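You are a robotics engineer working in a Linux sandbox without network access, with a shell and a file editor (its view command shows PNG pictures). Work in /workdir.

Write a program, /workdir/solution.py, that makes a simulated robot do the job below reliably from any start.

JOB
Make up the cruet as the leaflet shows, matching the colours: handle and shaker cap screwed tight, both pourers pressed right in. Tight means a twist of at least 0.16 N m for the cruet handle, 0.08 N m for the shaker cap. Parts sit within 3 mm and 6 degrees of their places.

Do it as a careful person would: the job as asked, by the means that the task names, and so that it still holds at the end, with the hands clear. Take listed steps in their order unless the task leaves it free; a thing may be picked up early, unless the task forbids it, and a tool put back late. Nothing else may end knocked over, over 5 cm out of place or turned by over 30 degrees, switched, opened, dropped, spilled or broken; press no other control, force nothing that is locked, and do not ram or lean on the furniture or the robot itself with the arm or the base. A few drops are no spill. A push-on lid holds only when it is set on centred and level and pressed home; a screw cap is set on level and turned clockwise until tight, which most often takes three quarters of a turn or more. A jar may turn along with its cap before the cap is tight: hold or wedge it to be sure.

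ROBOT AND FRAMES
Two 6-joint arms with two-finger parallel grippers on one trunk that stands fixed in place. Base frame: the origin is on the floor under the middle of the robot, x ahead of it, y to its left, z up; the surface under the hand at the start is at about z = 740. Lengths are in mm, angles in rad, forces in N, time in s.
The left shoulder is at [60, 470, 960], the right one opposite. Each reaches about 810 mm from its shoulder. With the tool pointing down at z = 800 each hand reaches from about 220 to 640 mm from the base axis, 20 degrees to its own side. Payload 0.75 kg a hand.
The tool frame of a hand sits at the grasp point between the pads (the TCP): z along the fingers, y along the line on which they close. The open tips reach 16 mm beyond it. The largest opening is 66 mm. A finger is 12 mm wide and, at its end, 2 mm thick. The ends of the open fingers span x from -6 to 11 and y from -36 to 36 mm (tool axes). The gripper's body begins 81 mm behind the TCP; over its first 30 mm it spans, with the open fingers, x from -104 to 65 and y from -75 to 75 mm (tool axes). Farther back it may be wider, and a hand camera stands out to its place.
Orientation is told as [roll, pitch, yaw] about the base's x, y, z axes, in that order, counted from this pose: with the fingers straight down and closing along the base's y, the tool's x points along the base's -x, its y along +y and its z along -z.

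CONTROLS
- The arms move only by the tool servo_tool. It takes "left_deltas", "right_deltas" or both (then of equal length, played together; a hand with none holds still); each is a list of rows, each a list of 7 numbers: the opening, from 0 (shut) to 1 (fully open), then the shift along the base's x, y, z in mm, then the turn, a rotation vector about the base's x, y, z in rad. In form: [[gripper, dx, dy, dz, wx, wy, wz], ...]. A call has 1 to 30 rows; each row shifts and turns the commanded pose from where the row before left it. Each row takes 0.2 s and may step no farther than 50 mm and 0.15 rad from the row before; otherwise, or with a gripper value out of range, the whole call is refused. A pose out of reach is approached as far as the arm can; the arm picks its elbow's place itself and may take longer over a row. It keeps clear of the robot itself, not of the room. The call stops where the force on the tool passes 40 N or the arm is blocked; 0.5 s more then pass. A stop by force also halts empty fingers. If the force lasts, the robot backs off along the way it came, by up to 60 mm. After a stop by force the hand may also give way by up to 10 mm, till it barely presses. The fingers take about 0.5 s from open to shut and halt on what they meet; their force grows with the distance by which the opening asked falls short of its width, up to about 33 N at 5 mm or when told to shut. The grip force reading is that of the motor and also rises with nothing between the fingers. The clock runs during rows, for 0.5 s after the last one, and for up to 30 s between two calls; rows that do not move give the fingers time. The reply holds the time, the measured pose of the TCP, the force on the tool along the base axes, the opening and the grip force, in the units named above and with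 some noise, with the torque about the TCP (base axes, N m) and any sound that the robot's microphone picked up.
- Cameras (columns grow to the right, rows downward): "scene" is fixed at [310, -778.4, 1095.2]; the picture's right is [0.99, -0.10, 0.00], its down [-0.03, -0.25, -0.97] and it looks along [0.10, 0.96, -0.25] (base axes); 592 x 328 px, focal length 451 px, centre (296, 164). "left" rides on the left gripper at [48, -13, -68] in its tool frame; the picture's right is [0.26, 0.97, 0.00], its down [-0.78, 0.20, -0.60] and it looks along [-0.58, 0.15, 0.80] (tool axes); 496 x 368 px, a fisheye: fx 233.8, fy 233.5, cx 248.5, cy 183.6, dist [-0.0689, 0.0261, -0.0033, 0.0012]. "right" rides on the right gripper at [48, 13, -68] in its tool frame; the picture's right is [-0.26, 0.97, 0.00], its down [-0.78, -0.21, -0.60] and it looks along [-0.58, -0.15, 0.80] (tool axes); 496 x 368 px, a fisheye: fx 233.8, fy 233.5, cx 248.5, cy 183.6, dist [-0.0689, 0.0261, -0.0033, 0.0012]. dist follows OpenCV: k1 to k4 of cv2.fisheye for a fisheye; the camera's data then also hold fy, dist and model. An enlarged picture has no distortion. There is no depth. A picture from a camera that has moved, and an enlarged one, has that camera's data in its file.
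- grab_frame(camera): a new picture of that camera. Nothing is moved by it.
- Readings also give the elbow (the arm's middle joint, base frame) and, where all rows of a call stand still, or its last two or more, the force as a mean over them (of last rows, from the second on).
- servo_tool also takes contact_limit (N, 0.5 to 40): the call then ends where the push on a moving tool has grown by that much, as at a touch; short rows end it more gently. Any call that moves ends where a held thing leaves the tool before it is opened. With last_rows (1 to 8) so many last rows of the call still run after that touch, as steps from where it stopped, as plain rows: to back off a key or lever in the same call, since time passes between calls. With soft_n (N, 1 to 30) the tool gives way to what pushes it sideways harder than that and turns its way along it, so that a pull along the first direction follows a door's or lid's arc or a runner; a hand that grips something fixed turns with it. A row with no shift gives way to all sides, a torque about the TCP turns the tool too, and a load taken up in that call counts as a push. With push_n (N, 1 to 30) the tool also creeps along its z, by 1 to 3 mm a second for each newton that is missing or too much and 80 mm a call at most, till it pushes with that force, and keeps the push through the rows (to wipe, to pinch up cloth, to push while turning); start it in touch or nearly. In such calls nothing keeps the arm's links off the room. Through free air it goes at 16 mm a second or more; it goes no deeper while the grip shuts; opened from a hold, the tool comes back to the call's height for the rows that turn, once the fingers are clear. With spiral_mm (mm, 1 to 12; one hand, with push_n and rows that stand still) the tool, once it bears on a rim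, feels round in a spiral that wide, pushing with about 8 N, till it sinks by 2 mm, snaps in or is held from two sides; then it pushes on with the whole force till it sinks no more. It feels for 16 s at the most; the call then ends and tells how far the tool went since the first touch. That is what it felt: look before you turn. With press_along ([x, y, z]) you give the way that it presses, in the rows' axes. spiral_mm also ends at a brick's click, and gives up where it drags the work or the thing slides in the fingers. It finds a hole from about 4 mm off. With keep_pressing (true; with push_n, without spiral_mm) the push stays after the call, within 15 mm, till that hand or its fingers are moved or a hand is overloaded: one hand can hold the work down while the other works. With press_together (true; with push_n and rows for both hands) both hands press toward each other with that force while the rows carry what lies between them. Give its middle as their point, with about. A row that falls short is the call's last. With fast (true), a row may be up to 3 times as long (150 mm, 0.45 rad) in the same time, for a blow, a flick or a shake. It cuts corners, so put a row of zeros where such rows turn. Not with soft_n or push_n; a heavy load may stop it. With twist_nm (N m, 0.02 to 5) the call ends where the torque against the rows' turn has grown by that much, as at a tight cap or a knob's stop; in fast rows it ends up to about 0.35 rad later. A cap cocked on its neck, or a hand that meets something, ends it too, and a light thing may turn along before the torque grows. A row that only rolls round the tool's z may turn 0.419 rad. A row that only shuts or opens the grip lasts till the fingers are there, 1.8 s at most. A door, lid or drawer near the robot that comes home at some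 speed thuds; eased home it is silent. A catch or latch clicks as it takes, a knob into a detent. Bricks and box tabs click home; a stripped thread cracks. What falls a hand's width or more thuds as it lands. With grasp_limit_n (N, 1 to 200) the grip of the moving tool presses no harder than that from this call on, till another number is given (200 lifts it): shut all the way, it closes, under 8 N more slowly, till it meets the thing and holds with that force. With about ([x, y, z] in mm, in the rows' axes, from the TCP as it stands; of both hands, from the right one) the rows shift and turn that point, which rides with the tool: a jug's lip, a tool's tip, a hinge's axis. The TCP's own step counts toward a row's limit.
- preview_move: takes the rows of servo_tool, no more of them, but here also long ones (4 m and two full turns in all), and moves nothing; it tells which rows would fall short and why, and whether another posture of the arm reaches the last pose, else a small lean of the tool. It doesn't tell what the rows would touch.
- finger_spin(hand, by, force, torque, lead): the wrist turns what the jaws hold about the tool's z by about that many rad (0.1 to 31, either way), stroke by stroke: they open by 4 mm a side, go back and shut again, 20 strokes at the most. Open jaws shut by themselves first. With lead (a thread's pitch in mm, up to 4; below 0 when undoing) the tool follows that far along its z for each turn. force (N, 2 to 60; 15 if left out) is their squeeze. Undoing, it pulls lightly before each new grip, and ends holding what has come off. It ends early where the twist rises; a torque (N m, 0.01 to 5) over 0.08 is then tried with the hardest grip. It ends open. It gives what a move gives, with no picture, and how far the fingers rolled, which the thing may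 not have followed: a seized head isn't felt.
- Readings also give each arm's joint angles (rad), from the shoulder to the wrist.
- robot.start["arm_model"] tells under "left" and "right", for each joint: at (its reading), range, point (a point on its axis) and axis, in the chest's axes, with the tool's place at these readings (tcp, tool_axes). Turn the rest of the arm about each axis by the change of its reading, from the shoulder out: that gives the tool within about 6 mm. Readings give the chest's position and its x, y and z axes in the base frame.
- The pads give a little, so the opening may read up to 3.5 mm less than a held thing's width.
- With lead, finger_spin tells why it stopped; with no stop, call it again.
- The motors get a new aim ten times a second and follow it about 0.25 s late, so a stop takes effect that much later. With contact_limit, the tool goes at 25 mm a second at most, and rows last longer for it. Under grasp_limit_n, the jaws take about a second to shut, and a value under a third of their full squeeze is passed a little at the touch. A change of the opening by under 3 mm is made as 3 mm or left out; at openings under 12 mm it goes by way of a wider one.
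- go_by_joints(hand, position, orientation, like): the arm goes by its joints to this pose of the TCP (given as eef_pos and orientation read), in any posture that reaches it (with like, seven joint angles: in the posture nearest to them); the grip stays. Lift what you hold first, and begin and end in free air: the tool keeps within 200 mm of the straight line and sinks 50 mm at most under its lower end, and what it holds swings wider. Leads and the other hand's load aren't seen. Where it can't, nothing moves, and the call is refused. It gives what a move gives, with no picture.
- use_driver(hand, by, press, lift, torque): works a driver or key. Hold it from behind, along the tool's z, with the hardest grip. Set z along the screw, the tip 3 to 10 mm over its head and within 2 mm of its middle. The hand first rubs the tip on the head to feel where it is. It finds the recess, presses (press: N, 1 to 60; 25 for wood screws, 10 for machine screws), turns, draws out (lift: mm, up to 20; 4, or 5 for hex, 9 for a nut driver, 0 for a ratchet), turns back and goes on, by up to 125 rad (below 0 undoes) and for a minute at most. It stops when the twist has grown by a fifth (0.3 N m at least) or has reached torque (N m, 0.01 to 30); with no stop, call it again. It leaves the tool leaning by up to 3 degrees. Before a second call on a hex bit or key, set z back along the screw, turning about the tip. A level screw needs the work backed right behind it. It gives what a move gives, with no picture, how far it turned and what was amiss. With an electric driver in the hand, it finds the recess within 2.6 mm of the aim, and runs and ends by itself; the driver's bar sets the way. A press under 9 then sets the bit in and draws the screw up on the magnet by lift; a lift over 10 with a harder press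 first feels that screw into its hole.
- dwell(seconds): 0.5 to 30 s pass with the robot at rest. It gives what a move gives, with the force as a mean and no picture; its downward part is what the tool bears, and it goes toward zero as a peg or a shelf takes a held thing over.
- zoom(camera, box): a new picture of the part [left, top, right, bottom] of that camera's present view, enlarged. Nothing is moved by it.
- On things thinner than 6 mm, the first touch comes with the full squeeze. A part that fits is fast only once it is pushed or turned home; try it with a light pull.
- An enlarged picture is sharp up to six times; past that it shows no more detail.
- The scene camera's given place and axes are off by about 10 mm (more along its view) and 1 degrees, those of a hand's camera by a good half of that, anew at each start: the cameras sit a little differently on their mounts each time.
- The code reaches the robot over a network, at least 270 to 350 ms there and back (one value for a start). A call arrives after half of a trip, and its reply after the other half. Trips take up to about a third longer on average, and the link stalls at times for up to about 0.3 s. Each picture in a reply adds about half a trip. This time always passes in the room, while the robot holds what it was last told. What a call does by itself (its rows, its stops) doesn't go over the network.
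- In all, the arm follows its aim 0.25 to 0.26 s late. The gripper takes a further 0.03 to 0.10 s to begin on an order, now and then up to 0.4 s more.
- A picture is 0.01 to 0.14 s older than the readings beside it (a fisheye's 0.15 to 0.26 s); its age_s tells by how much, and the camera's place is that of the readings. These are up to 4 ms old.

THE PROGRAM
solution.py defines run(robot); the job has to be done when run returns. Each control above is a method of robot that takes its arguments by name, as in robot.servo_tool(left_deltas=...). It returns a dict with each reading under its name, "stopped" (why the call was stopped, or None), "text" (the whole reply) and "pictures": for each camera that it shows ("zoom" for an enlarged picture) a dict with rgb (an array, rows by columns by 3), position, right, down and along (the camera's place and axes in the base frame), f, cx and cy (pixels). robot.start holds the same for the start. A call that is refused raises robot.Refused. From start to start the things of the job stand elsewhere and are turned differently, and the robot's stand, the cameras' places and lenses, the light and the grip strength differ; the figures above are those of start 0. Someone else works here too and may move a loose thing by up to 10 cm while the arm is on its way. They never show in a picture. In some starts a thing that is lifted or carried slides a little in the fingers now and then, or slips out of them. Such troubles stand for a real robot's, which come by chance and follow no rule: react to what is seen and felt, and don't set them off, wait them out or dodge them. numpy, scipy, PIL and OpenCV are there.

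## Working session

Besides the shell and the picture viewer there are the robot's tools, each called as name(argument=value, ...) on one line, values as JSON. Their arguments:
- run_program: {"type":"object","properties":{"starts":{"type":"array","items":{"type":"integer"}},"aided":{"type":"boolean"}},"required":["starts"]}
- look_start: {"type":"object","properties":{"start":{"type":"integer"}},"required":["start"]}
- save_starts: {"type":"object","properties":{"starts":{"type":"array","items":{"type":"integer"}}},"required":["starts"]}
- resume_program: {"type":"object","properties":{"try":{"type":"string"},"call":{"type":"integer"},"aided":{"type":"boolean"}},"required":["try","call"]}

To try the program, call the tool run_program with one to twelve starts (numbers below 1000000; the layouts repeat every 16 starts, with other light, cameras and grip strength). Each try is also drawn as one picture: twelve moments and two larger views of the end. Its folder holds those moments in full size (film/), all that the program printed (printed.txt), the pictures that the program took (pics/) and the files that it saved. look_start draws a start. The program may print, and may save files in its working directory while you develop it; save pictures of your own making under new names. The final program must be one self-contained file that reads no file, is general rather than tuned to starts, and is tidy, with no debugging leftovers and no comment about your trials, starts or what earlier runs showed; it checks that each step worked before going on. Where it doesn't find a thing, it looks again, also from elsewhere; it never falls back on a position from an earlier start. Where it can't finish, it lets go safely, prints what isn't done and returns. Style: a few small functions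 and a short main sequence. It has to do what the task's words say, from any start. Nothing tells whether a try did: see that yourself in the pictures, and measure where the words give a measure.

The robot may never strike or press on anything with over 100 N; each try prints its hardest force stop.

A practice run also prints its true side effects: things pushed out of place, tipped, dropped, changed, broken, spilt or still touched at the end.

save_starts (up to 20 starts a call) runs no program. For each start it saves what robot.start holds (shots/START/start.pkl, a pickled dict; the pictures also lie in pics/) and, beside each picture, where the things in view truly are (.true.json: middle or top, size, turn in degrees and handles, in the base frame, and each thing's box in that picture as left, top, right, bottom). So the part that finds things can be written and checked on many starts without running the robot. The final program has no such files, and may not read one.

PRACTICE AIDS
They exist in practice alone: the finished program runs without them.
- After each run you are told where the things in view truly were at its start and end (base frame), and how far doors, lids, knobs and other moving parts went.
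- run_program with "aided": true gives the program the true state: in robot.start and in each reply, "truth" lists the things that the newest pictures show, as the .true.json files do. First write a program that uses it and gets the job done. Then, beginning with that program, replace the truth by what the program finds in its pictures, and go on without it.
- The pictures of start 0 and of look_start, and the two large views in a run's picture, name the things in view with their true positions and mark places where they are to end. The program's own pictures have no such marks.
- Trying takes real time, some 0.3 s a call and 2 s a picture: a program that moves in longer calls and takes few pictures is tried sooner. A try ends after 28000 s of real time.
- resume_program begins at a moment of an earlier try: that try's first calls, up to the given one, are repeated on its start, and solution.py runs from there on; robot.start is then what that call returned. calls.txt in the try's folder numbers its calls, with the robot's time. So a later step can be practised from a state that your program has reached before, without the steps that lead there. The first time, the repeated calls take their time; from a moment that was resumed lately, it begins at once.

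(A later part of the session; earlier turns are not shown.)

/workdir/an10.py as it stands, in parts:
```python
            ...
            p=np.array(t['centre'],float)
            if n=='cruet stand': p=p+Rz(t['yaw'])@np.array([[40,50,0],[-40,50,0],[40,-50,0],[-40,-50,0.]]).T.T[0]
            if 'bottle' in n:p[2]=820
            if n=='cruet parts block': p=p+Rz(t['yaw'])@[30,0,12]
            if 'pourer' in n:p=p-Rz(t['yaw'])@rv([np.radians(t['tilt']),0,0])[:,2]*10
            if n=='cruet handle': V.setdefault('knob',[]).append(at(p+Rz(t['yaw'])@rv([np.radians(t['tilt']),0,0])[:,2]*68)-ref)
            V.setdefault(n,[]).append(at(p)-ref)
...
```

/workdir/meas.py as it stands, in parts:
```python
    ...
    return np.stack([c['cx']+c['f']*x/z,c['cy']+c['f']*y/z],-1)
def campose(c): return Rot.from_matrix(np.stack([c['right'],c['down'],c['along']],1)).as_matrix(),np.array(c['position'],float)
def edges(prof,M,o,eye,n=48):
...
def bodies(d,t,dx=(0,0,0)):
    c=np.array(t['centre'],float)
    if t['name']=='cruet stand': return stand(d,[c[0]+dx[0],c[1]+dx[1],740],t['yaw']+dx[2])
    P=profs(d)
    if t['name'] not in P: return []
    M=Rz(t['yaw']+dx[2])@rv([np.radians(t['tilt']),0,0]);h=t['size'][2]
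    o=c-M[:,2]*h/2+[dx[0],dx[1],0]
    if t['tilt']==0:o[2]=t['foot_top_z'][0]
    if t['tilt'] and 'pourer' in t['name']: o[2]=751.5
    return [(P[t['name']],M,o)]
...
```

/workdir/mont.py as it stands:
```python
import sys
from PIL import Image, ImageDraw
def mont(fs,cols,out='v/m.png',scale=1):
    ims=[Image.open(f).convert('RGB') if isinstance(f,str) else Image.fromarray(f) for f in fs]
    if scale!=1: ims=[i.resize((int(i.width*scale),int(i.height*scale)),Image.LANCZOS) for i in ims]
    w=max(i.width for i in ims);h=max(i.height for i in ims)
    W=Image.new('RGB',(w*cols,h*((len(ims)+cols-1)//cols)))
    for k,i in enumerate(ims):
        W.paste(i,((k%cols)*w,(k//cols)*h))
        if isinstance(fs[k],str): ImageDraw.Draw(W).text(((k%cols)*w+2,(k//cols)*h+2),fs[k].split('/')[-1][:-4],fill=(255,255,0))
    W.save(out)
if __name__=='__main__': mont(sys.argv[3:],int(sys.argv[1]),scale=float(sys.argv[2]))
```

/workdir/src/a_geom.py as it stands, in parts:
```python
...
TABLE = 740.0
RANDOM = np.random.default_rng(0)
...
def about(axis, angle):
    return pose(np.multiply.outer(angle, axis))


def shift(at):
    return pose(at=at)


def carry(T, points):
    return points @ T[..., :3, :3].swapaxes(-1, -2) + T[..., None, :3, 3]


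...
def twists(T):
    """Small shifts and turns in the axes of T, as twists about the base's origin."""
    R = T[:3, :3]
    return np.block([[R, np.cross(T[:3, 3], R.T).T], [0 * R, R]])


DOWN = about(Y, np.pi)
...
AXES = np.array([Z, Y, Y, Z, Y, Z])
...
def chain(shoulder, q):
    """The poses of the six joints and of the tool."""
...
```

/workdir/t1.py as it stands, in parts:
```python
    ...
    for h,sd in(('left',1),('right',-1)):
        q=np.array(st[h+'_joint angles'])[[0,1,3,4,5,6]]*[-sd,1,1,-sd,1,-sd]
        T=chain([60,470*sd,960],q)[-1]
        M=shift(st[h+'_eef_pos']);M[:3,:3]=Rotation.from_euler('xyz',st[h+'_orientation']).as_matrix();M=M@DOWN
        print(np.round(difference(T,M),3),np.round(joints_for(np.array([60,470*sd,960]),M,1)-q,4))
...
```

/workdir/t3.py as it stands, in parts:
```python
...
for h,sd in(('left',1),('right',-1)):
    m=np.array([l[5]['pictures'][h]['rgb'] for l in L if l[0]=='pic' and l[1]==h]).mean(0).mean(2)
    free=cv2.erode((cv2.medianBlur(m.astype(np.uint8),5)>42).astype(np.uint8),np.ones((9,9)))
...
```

View /workdir/v/m.png

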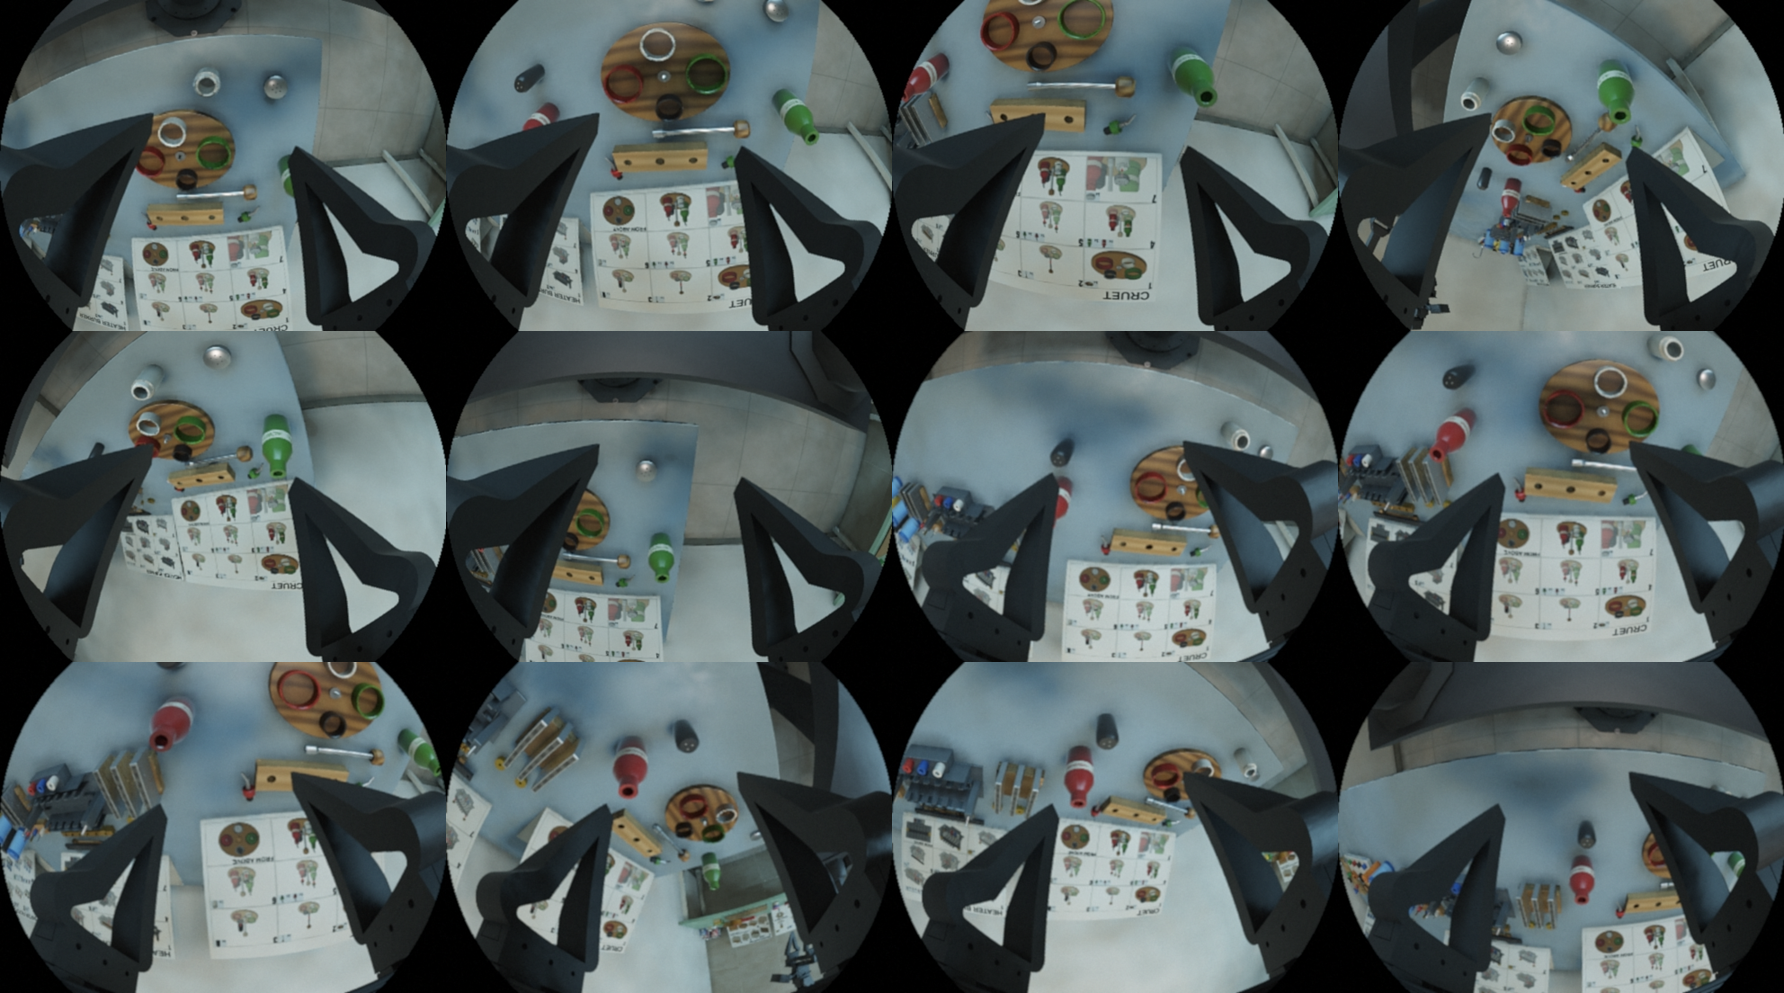

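```bash
cd /workdir; cat > src/b_belief.py <<'E'

# ---------------------------------------------------------------- what is known, and how well

class Belief:
    """All uncertain numbers and their covariance."""

    def __init__(self):
        self.x, self.cov = np.zeros(0), np.zeros((0, 0))

    def add(self, spread):
        part = slice(len(self.x), len(self.x) + 6)
        self.x, self.cov = np.pad(self.x, (0, 6)), np.pad(self.cov, (0, 6))
        self.loosen(part, spread)
        return part

    def loosen(self, part, spread, keep=1.0):
        self.x[part] *= keep
        self.cov[part] *= keep
        self.cov[:, part] *= keep
        self.cov[part, part] += np.diag(np.square(spread))

    def learn(self, H, miss, spread):
        gain = self.cov @ H.T @ inv(H @ self.cov @ H.T + np.diag(np.square(spread)))
        self.x, self.cov = self.x + gain @ miss, self.cov - gain @ H @ self.cov


BELIEF = Belief()


def loose(along, up=None, tilt=0.0, spin=0.0):
    return np.array([along, along, along if up is None else up, tilt, tilt, spin])


class Frame:
    """A pose on a parent frame, uncertain in the parent's axes."""

    def __init__(self, parent=None, local=np.eye(4), spread=loose(0)):
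        self.parent, self.local, self.part = parent, local, BELIEF.add(spread)

    def base(self):
        return self.parent.pose() if self.parent else np.eye(4)

    def pose(self):
        x, at = BELIEF.x[self.part], self.local[:3, 3]
        return self.base() @ pose(x[3:], at + x[:3]) @ shift(-at) @ self.local

    def pivot(self):
        return twists(self.base() @ shift(self.local[:3, 3] + BELIEF.x[self.part][:3]))

    def sway(self):
        """How the pose moves with each number of the belief."""
        J = self.parent.sway() if self.parent else np.zeros((6, len(BELIEF.x)))
        J[:, self.part] += self.pivot()
        return J

    def put(self, parent, T, spread):
        """Begins anew at the pose T."""
        self.parent, self.local = parent, inv(parent.pose()) @ T
        BELIEF.loosen(self.part, spread, keep=0)

    def attach(self, parent, spread):
        """Rides on another parent from now on."""
        T, J = self.pose(), self.sway() - parent.sway()
        self.parent, self.local = parent, inv(parent.pose()) @ T
        BELIEF.x[self.part] = 0
        G = np.eye(len(BELIEF.x))
        G[self.part] = inv(self.pivot()) @ J
        BELIEF.cov = G @ BELIEF.cov @ G.T
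        BELIEF.loosen(self.part, spread)


class Hand:
    """The tool's frame: the joint readings with their fixed errors and their changing play."""
    PLAY = np.array([1.5, 1.5, 1.5, 3, 3, 3]) / 1000

    def __init__(self, shoulder):
        self.shoulder, self.q = shoulder, np.zeros(6)
        self.offset, self.play = BELIEF.add([0.03] * 6), BELIEF.add(self.PLAY)

    def read(self, q):
        keep = np.exp(-0.02 - 3 * np.abs(q - self.q).max())
        BELIEF.loosen(self.play, self.PLAY * np.sqrt(1 - keep ** 2), keep)
        self.q = q

    def error(self):
        return BELIEF.x[self.offset] + BELIEF.x[self.play]

    def pose(self):
        return chain(self.shoulder, self.q + self.error())[-1]

    def screws(self):
        frames = chain(self.shoulder, self.q + self.error())
        return np.transpose([twists(T)[:, 3:] @ axis for T, axis in zip(frames, AXES)])

    def jacobian(self):
        """The TCP's shift and turn for each joint."""
        return twists(shift(-self.pose()[:3, 3])) @ self.screws()

    def sway(self):
        J = np.zeros((6, len(BELIEF.x)))
        J[:, self.offset] = J[:, self.play] = self.screws()
        return J
E
cat > src/c_shapes.py <<'E'

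# ---------------------------------------------------------------- shapes

def strew(corners, step):
    """Points along the lines between pairs of corners, and the line of each."""
    run = corners[:, 1] - corners[:, 0]
    count = np.ceil(norm(run, axis=1) / step).astype(int)
    line = np.repeat(np.arange(len(run)), count)
    share = np.concatenate([(np.arange(n) + 0.5) / n for n in count])
    return corners[line, 0] + run[line] * share[:, None], line


def ring_points(r, z, angle):
    return np.stack(np.broadcast_arrays(r * np.cos(angle), r * np.sin(angle), z), -1)


class Lathe:
    """A turned piece of one colour. Its profile of (radius, height) runs anticlockwise."""

    def __init__(self, colour, profile, at=(0, 0, 0), stretch=1):
        self.colour, self.profile = colour, np.array(profile, float)
        self.place = shift(at) @ np.diag([stretch, 1, 1, 1])
        sides = np.stack([self.profile, np.roll(self.profile, -1, 0)], 1)
        run = sides[:, 1] - sides[:, 0]
        self.normal = run[:, ::-1] * [1, -1] / norm(run, axis=1)[:, None]
        self.marks, self.side = strew(sides, 2.5)
        angle = np.arange(24) * np.pi / 12
        self.corners = carry(self.place, ring_points(*self.profile.T[..., None], angle).reshape(-1, 3))

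        width, height = (2 * self.profile.max(0) + [100, 200]).astype(int)
        inside = cv2.fillPoly(np.zeros((height, width), np.uint8), [np.int32(2 * self.profile + [0, 100])], 1)
        self.table = (distance_transform_edt(1 - inside) - distance_transform_edt(inside) + inside) / 2

        area = self.marks[:, 0] * (self.normal[self.side] > -0.5).all(1)
        some = np.searchsorted(np.cumsum(area) / area.sum(), (np.arange(24) + 0.5) / 24)
        angle = 2.4 * np.arange(24)
        self.spots = carry(self.place, ring_points(*self.marks[some].T, angle))
        self.spot_normals = ring_points(*self.normal[self.side[some]].T, angle)

    def distance(self, points):
        p = carry(inv(self.place), points)
        where = [2 * p[..., 2] + 100, 2 * np.hypot(p[..., 0], p[..., 1])]
        return map_coordinates(self.table, where, order=1, mode="nearest")

    def outline(self, eye):
        """Points on the rims and flanks that show as edges from the eye, and their directions."""
        e = (inv(self.place) @ np.r_[eye, 1])[:3]
        far, toward = np.hypot(*e[:2]), np.arctan2(e[1], e[0])
        (r, z), (nr, nz) = self.profile.T, self.normal.T
        angle = np.linspace(0, 2 * np.pi, int(16 + 1.2 * r.max()), endpoint=False)
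        facing = np.outer(nr, far * np.cos(angle)) + (nz * (e[2] - z) - nr * r)[:, None] > 0
        sharp = (self.normal * np.roll(self.normal, 1, 0)).sum(1) < 0.6
        i, k = np.nonzero(((facing != np.roll(facing, 1, 0)) | facing & sharp[:, None]) & (r > 0)[:, None])
        points, along = [ring_points(r[i], z[i], toward + angle[k])], [ring_points(1, 0, toward + angle[k] + np.pi / 2)]
        (r, z), (nr, nz) = self.marks.T, self.normal[self.side].T
        cosine = (nr * r - nz * (e[2] - z)) / (nr * far + 1e-9)
        i = (np.abs(cosine) < 1) & (nr > 0.1)
        for angle in toward + np.outer([1, -1], np.arccos(cosine[i])):
            points.append(ring_points(r[i], z[i], angle))
            along.append(ring_points(-nz[i], nr[i], angle))
        return carry(self.place, np.vstack(points)), np.vstack(along) @ self.place[:3, :3].T


class Hull:
    """A convex piece of one colour, with the lines that show as edges."""

    def __init__(self, colour, corners, lines):
        self.colour, self.corners, self.lines = colour, np.array(corners, float), np.array(lines, float)
        self.planes = np.unique(ConvexHull(self.corners).equations.round(5), axis=0)
        self.spots = np.linspace(0.9, -0.9, 6)[:, None, None] * (self.corners - self.corners.mean(0))
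        self.spots = (self.spots + self.corners.mean(0)).reshape(-1, 3)
        self.spot_normals = 0 * self.spots

    def distance(self, points):
        return (points @ self.planes[:, :3].T + self.planes[:, 3]).max(-1)

    def outline(self, eye):
        points, line = strew(self.lines, 3)
        run = self.lines[line, 1] - self.lines[line, 0]
        return points, run / norm(run, axis=1)[:, None]


def box(colour, x, y, z):
    corners = np.array(list(itertools.product((-x / 2, x / 2), (-y / 2, y / 2), (0, z))))
    return Hull(colour, corners, [(a, b) for a, b in itertools.combinations(corners, 2) if (a != b).sum() == 1])


def turned(colour, *flank, at=(0, 0, 0), stretch=1):
    return Lathe(colour, [(0, flank[0][1]), *flank, (0, flank[-1][1])], at, stretch)


def ring(colour, x, y, outer):
    return Lathe(colour, [(outer - 3, 0), (outer, 0), (outer, 18), (outer - 2.5, 18)], (x, y, 14))


def bottle(colour):
    return [turned(colour, (24, 0), (24, 38)), turned("white", (24, 38), (24, 54)),
            turned(colour, (24, 54), (24, 68), (12.5, 88), (12.5, 106), (7.5, 106), (7, 88))]


def pourer(colour):
    return [turned("black", (7, 0), (7, 15)), turned(colour, (11.5, 15), (11.5, 26), (8.5, 28)),
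            turned("steel", (3.5, 28), (3.5, 45))]


def finger(side, gap):
    corners = [(-1, 0, 16), (8, 0, 16), (-1, 2, 16), (8, 2, 16), (-23, 6, -45), (-23, 28, -45), (18, 23, -31),
               (30, 29, -40), (30, 29, -55), (18, 7, -56), (-21, 9, -81), (21, 9, -81), (-21, 28, -81), (21, 28, -81)]
    lines = [[(6.78, 0.08, 15.63), (0.36, -0.09, 15.34)], [(-1.52, 0.18, 14.69), (-23.08, 6.15, -45.58)],
             [(8.2, 2.19, 16.78), (18.1, 22.32, -31.14)], [(17.02, 7.47, -56.18), (6.2, 7.13, -56.26)],
             [(7.76, 4.63, -28.71), (9.43, 5.79, -38.16)]]
    return Hull("black", *[(np.array(p) + gap / 2 * Y) * [1, side, 1] for p in (corners, lines)])


class Thing(Frame):
    """A rigid thing made of pieces. It has no parent until it is found."""

    def __init__(self, name, pieces):
        super().__init__()
        self.name, self.pieces = name, pieces
        corners = np.vstack([piece.corners for piece in pieces])
        self.middle = (corners.min(0) + corners.max(0)) / 2
        self.size = norm(corners - self.middle, axis=1).max()

    def hides(self, eye, points, margin=-0.8):
        """Which of the points lie behind this thing, seen from the eye."""
        back = inv(self.pose())
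        eye, points = carry(back, eye[None])[0], carry(back, points)
        length = norm(points - eye, axis=1)
        ray, hidden = (points - eye) / length[:, None], np.zeros(len(points), bool)
        for piece in self.pieces:
            middle = (piece.corners.min(0) + piece.corners.max(0)) / 2
            size, near = norm(piece.corners - middle, axis=1).max() + 2, ray @ (middle - eye)
            i = ~hidden & (norm(middle - eye) ** 2 - near ** 2 < size ** 2) & (near - size < length)
            if i.any():
                steps = np.clip(near[i, None] + np.linspace(-size, size, 50), 0, length[i, None])
                hidden[i] = piece.distance(eye + ray[i, None] * steps[..., None]).min(1) < margin
        return hidden


def cruet_things():
    return {name: Thing(name, pieces) for name, pieces in {
        "stand": [turned("wood", (78, 0), (80, 2.5), (80, 11.5), (79.5, 13), (77.5, 14), stretch=95 / 80),
                  ring("red", 58, 0, 28), ring("green", -58, 0, 28), ring("white", 0, -50, 22),
                  ring("black", 0, 50, 20), turned("steel", (9, 14), (9, 18), (3, 18), (3, 32))],
        "block": [box("pine", 170, 50, 23)],
        "oil bottle": bottle("green"),
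        "vinegar bottle": bottle("red"),
        "handle": [turned("steel", (7.5, 0), (7.5, 18), (5, 23), (5, 135)),
                   turned("wood", (11, 135), (15.7, 141), (15.7, 156.5), (11, 162))],
        "green pourer": pourer("green"),
        "red pourer": pourer("red"),
        "pepper pot": [turned("black", (16, 0), (16, 51.5), (11.5, 58))],
        "salt shaker": [turned("white", (18, 0), (18, 46), (14.7, 46), (14.7, 54), (11.3, 54), (11.3, 5))],
        "shaker cap": [turned("steel", (18.5, 0), (18.5, 12), (12, 14.5), (1, 15))],
    }.items()}
E
cat > src/d_vision.py <<'E'

# ---------------------------------------------------------------- pictures

# log(red / green), log(blue / green) and log(brightness) against the table's: mean, then spread
COLOURS = {"table": [(0, 0, 0), (0.06, 0.06, 0.3)],
           "wood": [(0.38, -0.38, -0.55), (0.12, 0.14, 0.45)],
           "pine": [(0.27, -0.35, 0.05), (0.09, 0.12, 0.35)],
           "green": [(-0.3, -0.45, -0.4), (0.2, 0.22, 0.5)],
           "red": [(0.7, 0, -0.55), (0.25, 0.15, 0.5)],
           "black": [(0.03, 0, -1.0), (0.15, 0.15, 0.35)],
           "white": [(0.08, -0.05, 0.15), (0.06, 0.06, 0.4)],
           "steel": [(0.1, -0.04, 0.1), (0.07, 0.07, 0.5)]}
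FLOOR_PLAN = np.stack(np.meshgrid(np.arange(200, 700, 5.), np.arange(-380, 420, 5.), TABLE), -1).reshape(-1, 3)


def sample(image, pixels):
    p = np.float32(pixels - 0.5).reshape(-1, pixels.shape[-2], 2)
    found = cv2.remap(image, p[..., 0], p[..., 1], cv2.INTER_LINEAR, borderMode=cv2.BORDER_REPLICATE)
    return found.reshape(pixels.shape[:-1] + image.shape[2:])


class Picture:
    """A picture from an arm's camera, against which things are fitted."""

    def __init__(self, arm, shot):
        self.arm, self.shot, self.q, self.fingers = arm, shot, arm.hand.q, arm.fingers.pieces
        self.T = arm.camera.pose()
        rgb = shot["rgb"].astype(np.float32)
        height, width = rgb.shape[:2]
        lit = cv2.circle(np.zeros((height, width), np.uint8), (width // 2, height // 2), width // 2 - 8, 1, -1)
        self.free = np.pad(lit[3:-3, 3:-3], 3) * (1 - self.cover(arm.hand.pose(), self.fingers))

        root = np.sqrt(rgb / 255 + 0.02)
        grey = root.mean(2, keepdims=True)
        self.tint = cv2.GaussianBlur(grey + 2.5 * (root - grey), (0, 0), 0.7)
        dv, du = np.gradient(self.tint, axis=(0, 1))
        uu, uv, vv = [cv2.GaussianBlur((a * b).sum(2), (0, 0), 0.8) for a, b in ((du, du), (du, dv), (dv, dv))]
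        self.grain = np.dstack([uu - vv, 2 * uv]) / (uu + vv + 0.02 ** 2)[..., None]

        log = np.log(cv2.GaussianBlur(rgb, (0, 0), 0.8) + 10)
        tone = np.dstack([log[..., 0] - log[..., 1], log[..., 2] - log[..., 1], log.mean(2)])
        floor = self.project(FLOOR_PLAN[::7])
        self.tone = tone - np.median(sample(tone, floor)[sample(self.free, floor) > 0.5], 0)
        self.colours = {}

    def recall(self):
        """Sets the arm's readings back to those of this picture."""
        self.arm.hand.read(self.q)
        self.arm.fingers.pieces, self.T = self.fingers, self.arm.camera.pose()

    def project(self, points):
        p = (points - self.T[:3, 3]) @ self.T[:3, :3]
        r = np.hypot(p[..., 0], p[..., 1]) + 1e-9
        angle, c = np.minimum(np.arctan2(r, p[..., 2]), 1.6), self.shot
        scale = angle * np.polyval([*c["dist"][::-1], 1], angle ** 2) / r
        return p[..., :2] * scale[..., None] * [c["f"], c["fy"]] + [c["cx"], c["cy"]]

    def cover(self, T, pieces):
        """The pixels that pieces at the pose T take up."""
        mask = np.zeros(self.shot["rgb"].shape[:2], np.uint8)
        for piece in pieces:
            corners = piece.corners[::1 + len(piece.corners) // 60]
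            pixels = self.project(carry(T, np.vstack([piece.corners, *(corners[:, None] + corners) / 2])))
            cv2.fillConvexPoly(mask, cv2.convexHull(np.int32(pixels)), 1)
        return np.float32(cv2.dilate(mask, np.ones((5, 5))))

    def colour(self, name):
        if name not in self.colours:
            mean, spread = np.float32(COLOURS[name])
            self.colours[name] = np.exp(-0.5 * (((self.tone - mean) / spread) ** 2).sum(2))
        return self.colours[name]

    def flow(self, points):
        """The points' pixels, and how these move with a twist of the thing."""
        pixels = self.project(points)
        slope = np.stack([self.project(points + 0.01 * axis) - pixels for axis in (X, Y, Z)], -1) / 0.01
        return pixels, np.concatenate([slope, np.cross(points[:, None], slope)], -1)

    def in_sight(self, thing, points, others):
        seen, eye = np.ones(len(points), bool), self.T[:3, 3]
        if thing is self.arm.fingers:
            return seen
        pixels = self.project(points)
        seen = (norm(pixels - [self.shot["cx"], self.shot["cy"]], axis=1) < self.free.shape[1] / 2 - 10)
        seen &= (pixels[:, 1] > 4) & (pixels[:, 1] < len(self.free) - 4)
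        for other in others:
            if seen.any():
                seen[seen] = ~other.hides(eye, points[seen], 1.0 if other.name == "fingers" else -0.8)
        return seen

    def outline(self, thing, others):
        """The thing's visible edge points: pixels, normals, flow, and the share of all that they are."""
        T = thing.pose()
        eye = (inv(T) @ self.T[:, 3])[:3]
        points, along = map(np.vstack, zip(*[piece.outline(eye) for piece in thing.pieces]))
        points, along = carry(T, points), along @ T[:3, :3].T
        seen = self.in_sight(thing, points, others)
        pixels, flow = self.flow(points[seen])
        normals = np.einsum("kij,kj->ki", flow[..., :3], along[seen])[:, ::-1] * [1, -1]
        return pixels, normals / (norm(normals, axis=1)[:, None] + 1e-9), flow

    def edges(self, pixels, normals, reach):
        """How far along each normal the nearest strong edge lies, and how strong it is."""
        steps = np.arange(-reach - 1, reach + 1.01, 0.5)
        lines = pixels[:, None] + normals[:, None] * steps[:, None]
        tint = sum(sample(self.tint, lines + k * normals[:, None, ::-1] * [1, -1]) for k in (-1.5, 0, 1.5)) / 3
        slope = norm(tint[:, 2:] - tint[:, :-2], axis=2)
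        before, here, after, steps = slope[:, :-2], slope[:, 1:-1], slope[:, 2:], steps[2:-2]
        merit = np.sqrt(here) * (here >= after) * (here > before) * np.exp(-(steps / reach) ** 2)
        best = np.arange(len(merit)), merit.argmax(1)
        fine = 0.25 * (before - after)[best] / np.minimum((before - 2 * here + after)[best], -1e-6)
        return steps[best[1]] + np.clip(fine, -0.5, 0.5), np.clip(here[best] / 0.05, 0, 1) * (merit[best] > 0)

    def spots(self, thing, others):
        """Visible points on the thing's faces, by colour: pixels and flow."""
        T, found = thing.pose(), []
        for piece in thing.pieces:
            points = carry(T, piece.spots)
            points = points[((self.T[:3, 3] - points) * (piece.spot_normals @ T[:3, :3].T)).sum(1) >= 0]
            points = points[self.in_sight(thing, points, [t for t in others if t is not thing])]
            if len(points):
                found.append((self.colour(piece.colour), *self.flow(points)))
        return found

    def align(self, thing, others, pixels, normals, flow):
        """Brings the thing within a pixel or two of its best match among the poses that the belief allows."""
        H = thing.sway() - self.arm.camera.sway()
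        sizes, ways = np.linalg.eigh(H @ BELIEF.cov @ H.T)
        sizes = np.sqrt(np.abs(sizes) + 1e-12)
        double = np.stack([normals[:, 0] ** 2 - normals[:, 1] ** 2, 2 * normals.prod(1)], -1)
        spots = self.spots(thing, others)
        few = slice(None, None, 1 + len(pixels) // 150)
        best, spread = np.zeros(6), 1.3 * np.eye(6)
        for _ in range(5):
            wander = np.sqrt((np.einsum("ki,kij->kj", normals, flow @ (ways * sizes) @ spread) ** 2).sum(1).mean())
            if wander < 0.8:
                break
            tries = best + np.vstack([np.zeros(6), RANDOM.normal(size=(1500, 6))]) @ spread.T
            moves = tries @ (ways * sizes).T
            grain = cv2.GaussianBlur(self.grain, (0, 0), 0.5 + wander / 8)
            score = (sample(grain, pixels[few] + np.tensordot(moves, flow[few], (1, 2))) * double[few]).sum(2).mean(1)
            for image, at, spot_flow in spots:
                score += 0.5 * sample(image, at + np.tensordot(moves, spot_flow, (1, 2))).mean(1) / len(spots)
            tries = tries[np.argsort(0.004 * (tries ** 2).sum(1) - score)[:25]]
            best, spread = tries[0], np.linalg.cholesky(np.cov(tries.T) + 1e-9 * np.eye(6))
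        BELIEF.x = BELIEF.x + BELIEF.cov @ H.T @ ways @ (best / sizes)

    def fit(self, thing, others, enough=0.45):
        """Fits the thing's outline; a good fit is taken into the belief.

        Returns the share of the outline that lies on edges, or None where too little of it is in view."""
        before, self.T = BELIEF.x.copy(), self.arm.camera.pose()
        pixels, normals, flow = self.outline(thing, others)
        if len(pixels) < 25:
            return None
        self.align(thing, others, pixels, normals, flow)
        for reach in (3, 2, 1.5):
            self.T = self.arm.camera.pose()
            pixels, normals, flow = self.outline(thing, others)
            if len(pixels) < 25:
                BELIEF.x = before
                return None
            A, H = np.einsum("ki,kij->kj", normals, flow), thing.sway() - self.arm.camera.sway()
            gaps, strength = self.edges(pixels, normals, reach)
            S, miss, wanted = H @ BELIEF.cov @ H.T + self.bias(thing), gaps, gaps + A @ H @ (BELIEF.x - before)
            for _ in range(6):
                weight = strength / (1 + (miss / (0.4 * reach)) ** 2) ** 2 * 4 / max(1, len(A) / 50)
                information = A.T @ (A * weight[:, None])
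                damping = inv(np.eye(6) + information @ S)
                pull = damping @ A.T @ (weight * wanted)
                miss = wanted - A @ S @ pull
            BELIEF.x = before + BELIEF.cov @ H.T @ pull
        quality = np.mean(strength * (np.abs(miss) < 0.8))
        if quality < enough:
            BELIEF.x = before
        else:
            cov = BELIEF.cov - BELIEF.cov @ H.T @ damping @ information @ H @ BELIEF.cov
            BELIEF.cov = (cov + cov.T) / 2
        self.T = self.arm.camera.pose()
        return quality

    def bias(self, thing):
        """The covariance of the error that all edges of one fit share, as a twist."""
        middle = carry(thing.pose(), thing.middle[None])[0]
        ray = middle - self.T[:3, 3]
        blur = 0.1 + 0.12 * norm(ray) / self.shot["f"]
        spread = blur ** 2 * np.diag([1, 1, 1] + [thing.size ** -2] * 3)
        spread[:3, :3] += np.outer(ray, ray) * (blur / thing.size) ** 2
        return twists(shift(middle)) @ spread @ twists(shift(middle)).T
E
cat > devlib.py <<'E'
import pickle,time,sys
for f in('a_geom','b_belief','c_shapes','d_vision'): exec(compile(open(f'/workdir/src/{f}.py').read(),f,'exec'))
from mont import mont
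NAMES={'stand':'cruet stand','block':'cruet parts block','handle':'cruet handle'}
class FakeArm:
    def __init__(s,start,name):
        s.name=name;s.side=1 if name=='left' else -1
        s.hand=Hand(np.array([60,470*s.side,960.]));s.signs=np.array([-s.side,1,1,-s.side,1,-s.side])
        s.mount=inv(reading(start,name))@camera_pose(start['pictures'][name])
        s.camera=Frame(s.hand,s.mount,loose(5,5,.01,.01))
        s.fingers=Thing('fingers',[finger(1,66),finger(-1,66)]);s.fingers.parent=s.hand
    def take(s,r):
        s.hand.read(np.delete(r[s.name+'_joint angles'],2)*s.signs);s.fingers.pieces=[finger(k,r[s.name+'_finger_gap']) for k in(1,-1)]
def reading(r,h): return pose(Rotation.from_euler('xyz',r[h+'_orientation']).as_rotvec(),r[h+'_eef_pos'])@DOWN
def camera_pose(c): return pose(Rotation.from_matrix(np.transpose([c['right'],c['down'],c['along']])).as_rotvec(),c['position'])
def true_pose(t):
    M=about(Z,np.radians(t['yaw']))@about(X,np.radians(t['tilt']));c=np.array(t['centre'],float)
    o=c-M[:3,2]*t['size'][2]/2
    if t['tilt']==0:o[2]=t['foot_top_z'][0]
    elif 'pourer' in t['name']: o[2]=751.5
    return shift(o)@M
def draw(pic,things,others,k=2,crop=None):
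    im=cv2.resize((255*(pic.shot['rgb']/255)**.7).astype(np.uint8),None,fx=k,fy=k,interpolation=cv2.INTER_CUBIC)
    for t in things:
        u,n,f=pic.outline(t,others)
        if len(u):
            g,s=pic.edges(u,n,1.5)
            for a,b,c in zip(u,g,s): cv2.circle(im,tuple((a*k).astype(int)),1 if k>1.6 else 0,(255,255,0) if abs(b)<.8 and c>.4 else (255,0,255),-1)
    return im
E
cat > t4.py <<'E'
exec(open('devlib.py').read())
def load(run):
    global BELIEF
    BELIEF=Belief();L=pickle.load(open(f'runs/{run}/log.pkl','rb'));st=L[0][1]
    arms={h:FakeArm(st,h) for h in('left','right')};table=Frame(None,shift([0,0,TABLE]),loose(0,3));TH=cruet_things();pics=[];truth={}
    for l in L[1:]:
        if l[0]=='go': arms[l[1]].take(l[3])
        else:
            pics.append(Picture(arms[l[1]],l[2]['pictures'][l[1]]));truth.update({t['name']:t for t in l[2]['truth']})
    return arms,table,TH,pics,{n:true_pose(truth[NAMES.get(n,n)]) for n in TH}
if __name__=='__main__':
  ims=[]
  for s in range(16,24):
    arms,table,TH,pics,truth=load(f'008_start{s}')
    for h,a in arms.items():
        P=[p for p in pics if p.arm is a];t=time.time()
        m=Picture(a,dict(P[0].shot,rgb=np.mean([p.shot['rgb'] for p in P],0)))
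        q=m.fit(a.fingers,[]);print(s,h,round(q,2),np.round(BELIEF.x[a.camera.part]*[1,1,1,1e3,1e3,1e3],1),np.round(np.sqrt(np.diag(BELIEF.cov))[a.camera.part]*[1,1,1,1e3,1e3,1e3],1),round(time.time()-t,2))
        im=draw(m,[a.fingers],[],1);P[0].recall();fr=Picture(a,P[0].shot).free
        im[cv2.morphologyEx(fr,cv2.MORPH_GRADIENT,np.ones((2,2)))>0]=(0,255,255);ims.append(im[80:])
  mont(ims,4,scale=.9)
E
python3 t4.py
```

```text
16 left 0.97 [ -1.   -6.9  10.7 -10.9  -6.2   9.9] [0.2 0.3 0.2 2.4 2.7 2.4] 0.07
16 right 1.0 [-0.1  1.1  0.1 -4.9 -7.4 12.1] [0.2 0.3 0.2 2.6 2.8 2.5] 0.06
17 left 0.99 [ 6.6 -2.4 -3.1  2.3 -2.6 -5.1] [0.2 0.3 0.2 2.7 3.  2.7] 0.06
17 right 1.0 [-2.3  4.2 -0.4 -4.4 -0.7  0.9] [0.2 0.3 0.2 2.6 2.7 2.3] 0.07
18 left 0.98 [-3.3  1.3  3.8 -5.4  3.   3.2] [0.2 0.3 0.2 2.5 2.7 2.3] 0.07
18 right 0.95 [-1.2  2.3 -1.2 12.3  0.7 -3.9] [0.2 0.3 0.2 2.7 2.8 2.4] 0.06
19 left 0.96 [ 4.9 -1.2 -0.6 -6.   2.9  7.4] [0.2 0.3 0.2 2.8 2.9 2.7] 0.06
19 right 0.96 [-2.4 -2.3 10.5 -2.  -2.7 -9.8] [0.2 0.3 0.2 2.5 2.6 2.3] 0.07
20 left 0.95 [ -1.   -1.6   3.6 -11.5   3.    1.1] [0.2 0.3 0.2 2.7 2.7 2.5] 0.07
20 right 1.0 [ 2.8 -2.  -5.5 -4.3  6.   1.5] [0.2 0.4 0.2 3.  3.  2.8] 0.06
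21 left 0.99 [10.1 -9.1 -8.1 -4.8  8.4 -3.7] [0.3 0.4 0.3 3.  3.3 2.8] 0.06
21 right 1.0 [ 2.   0.9  0.3  6.3 -7.9 -2.7] [0.2 0.3 0.2 2.6 2.8 2.5] 0.06
22 left 0.99 [ 1.5 -0.4 -3.  -7.3 -7.   0.7] [0.2 0.3 0.2 2.7 2.8 2.5] 0.06
22 right 0.99 [  9.   -0.  -10.7  -6.2  -0.1   0. ] [0.3 0.4 0.3 3.1 3.2 2.9] 0.06
23 left 0.95 [ 2.5  0.8  7.4 -0.3 -2.  -6.4] [0.2 0.3 0.2 2.5 2.7 2.6] 0.06
23 right 0.96 [ -4.9   0.5   0.9   4.7 -23.6   1.2] [0.2 0.3 0.2 2.7 2.7 2.3] 0.06
```

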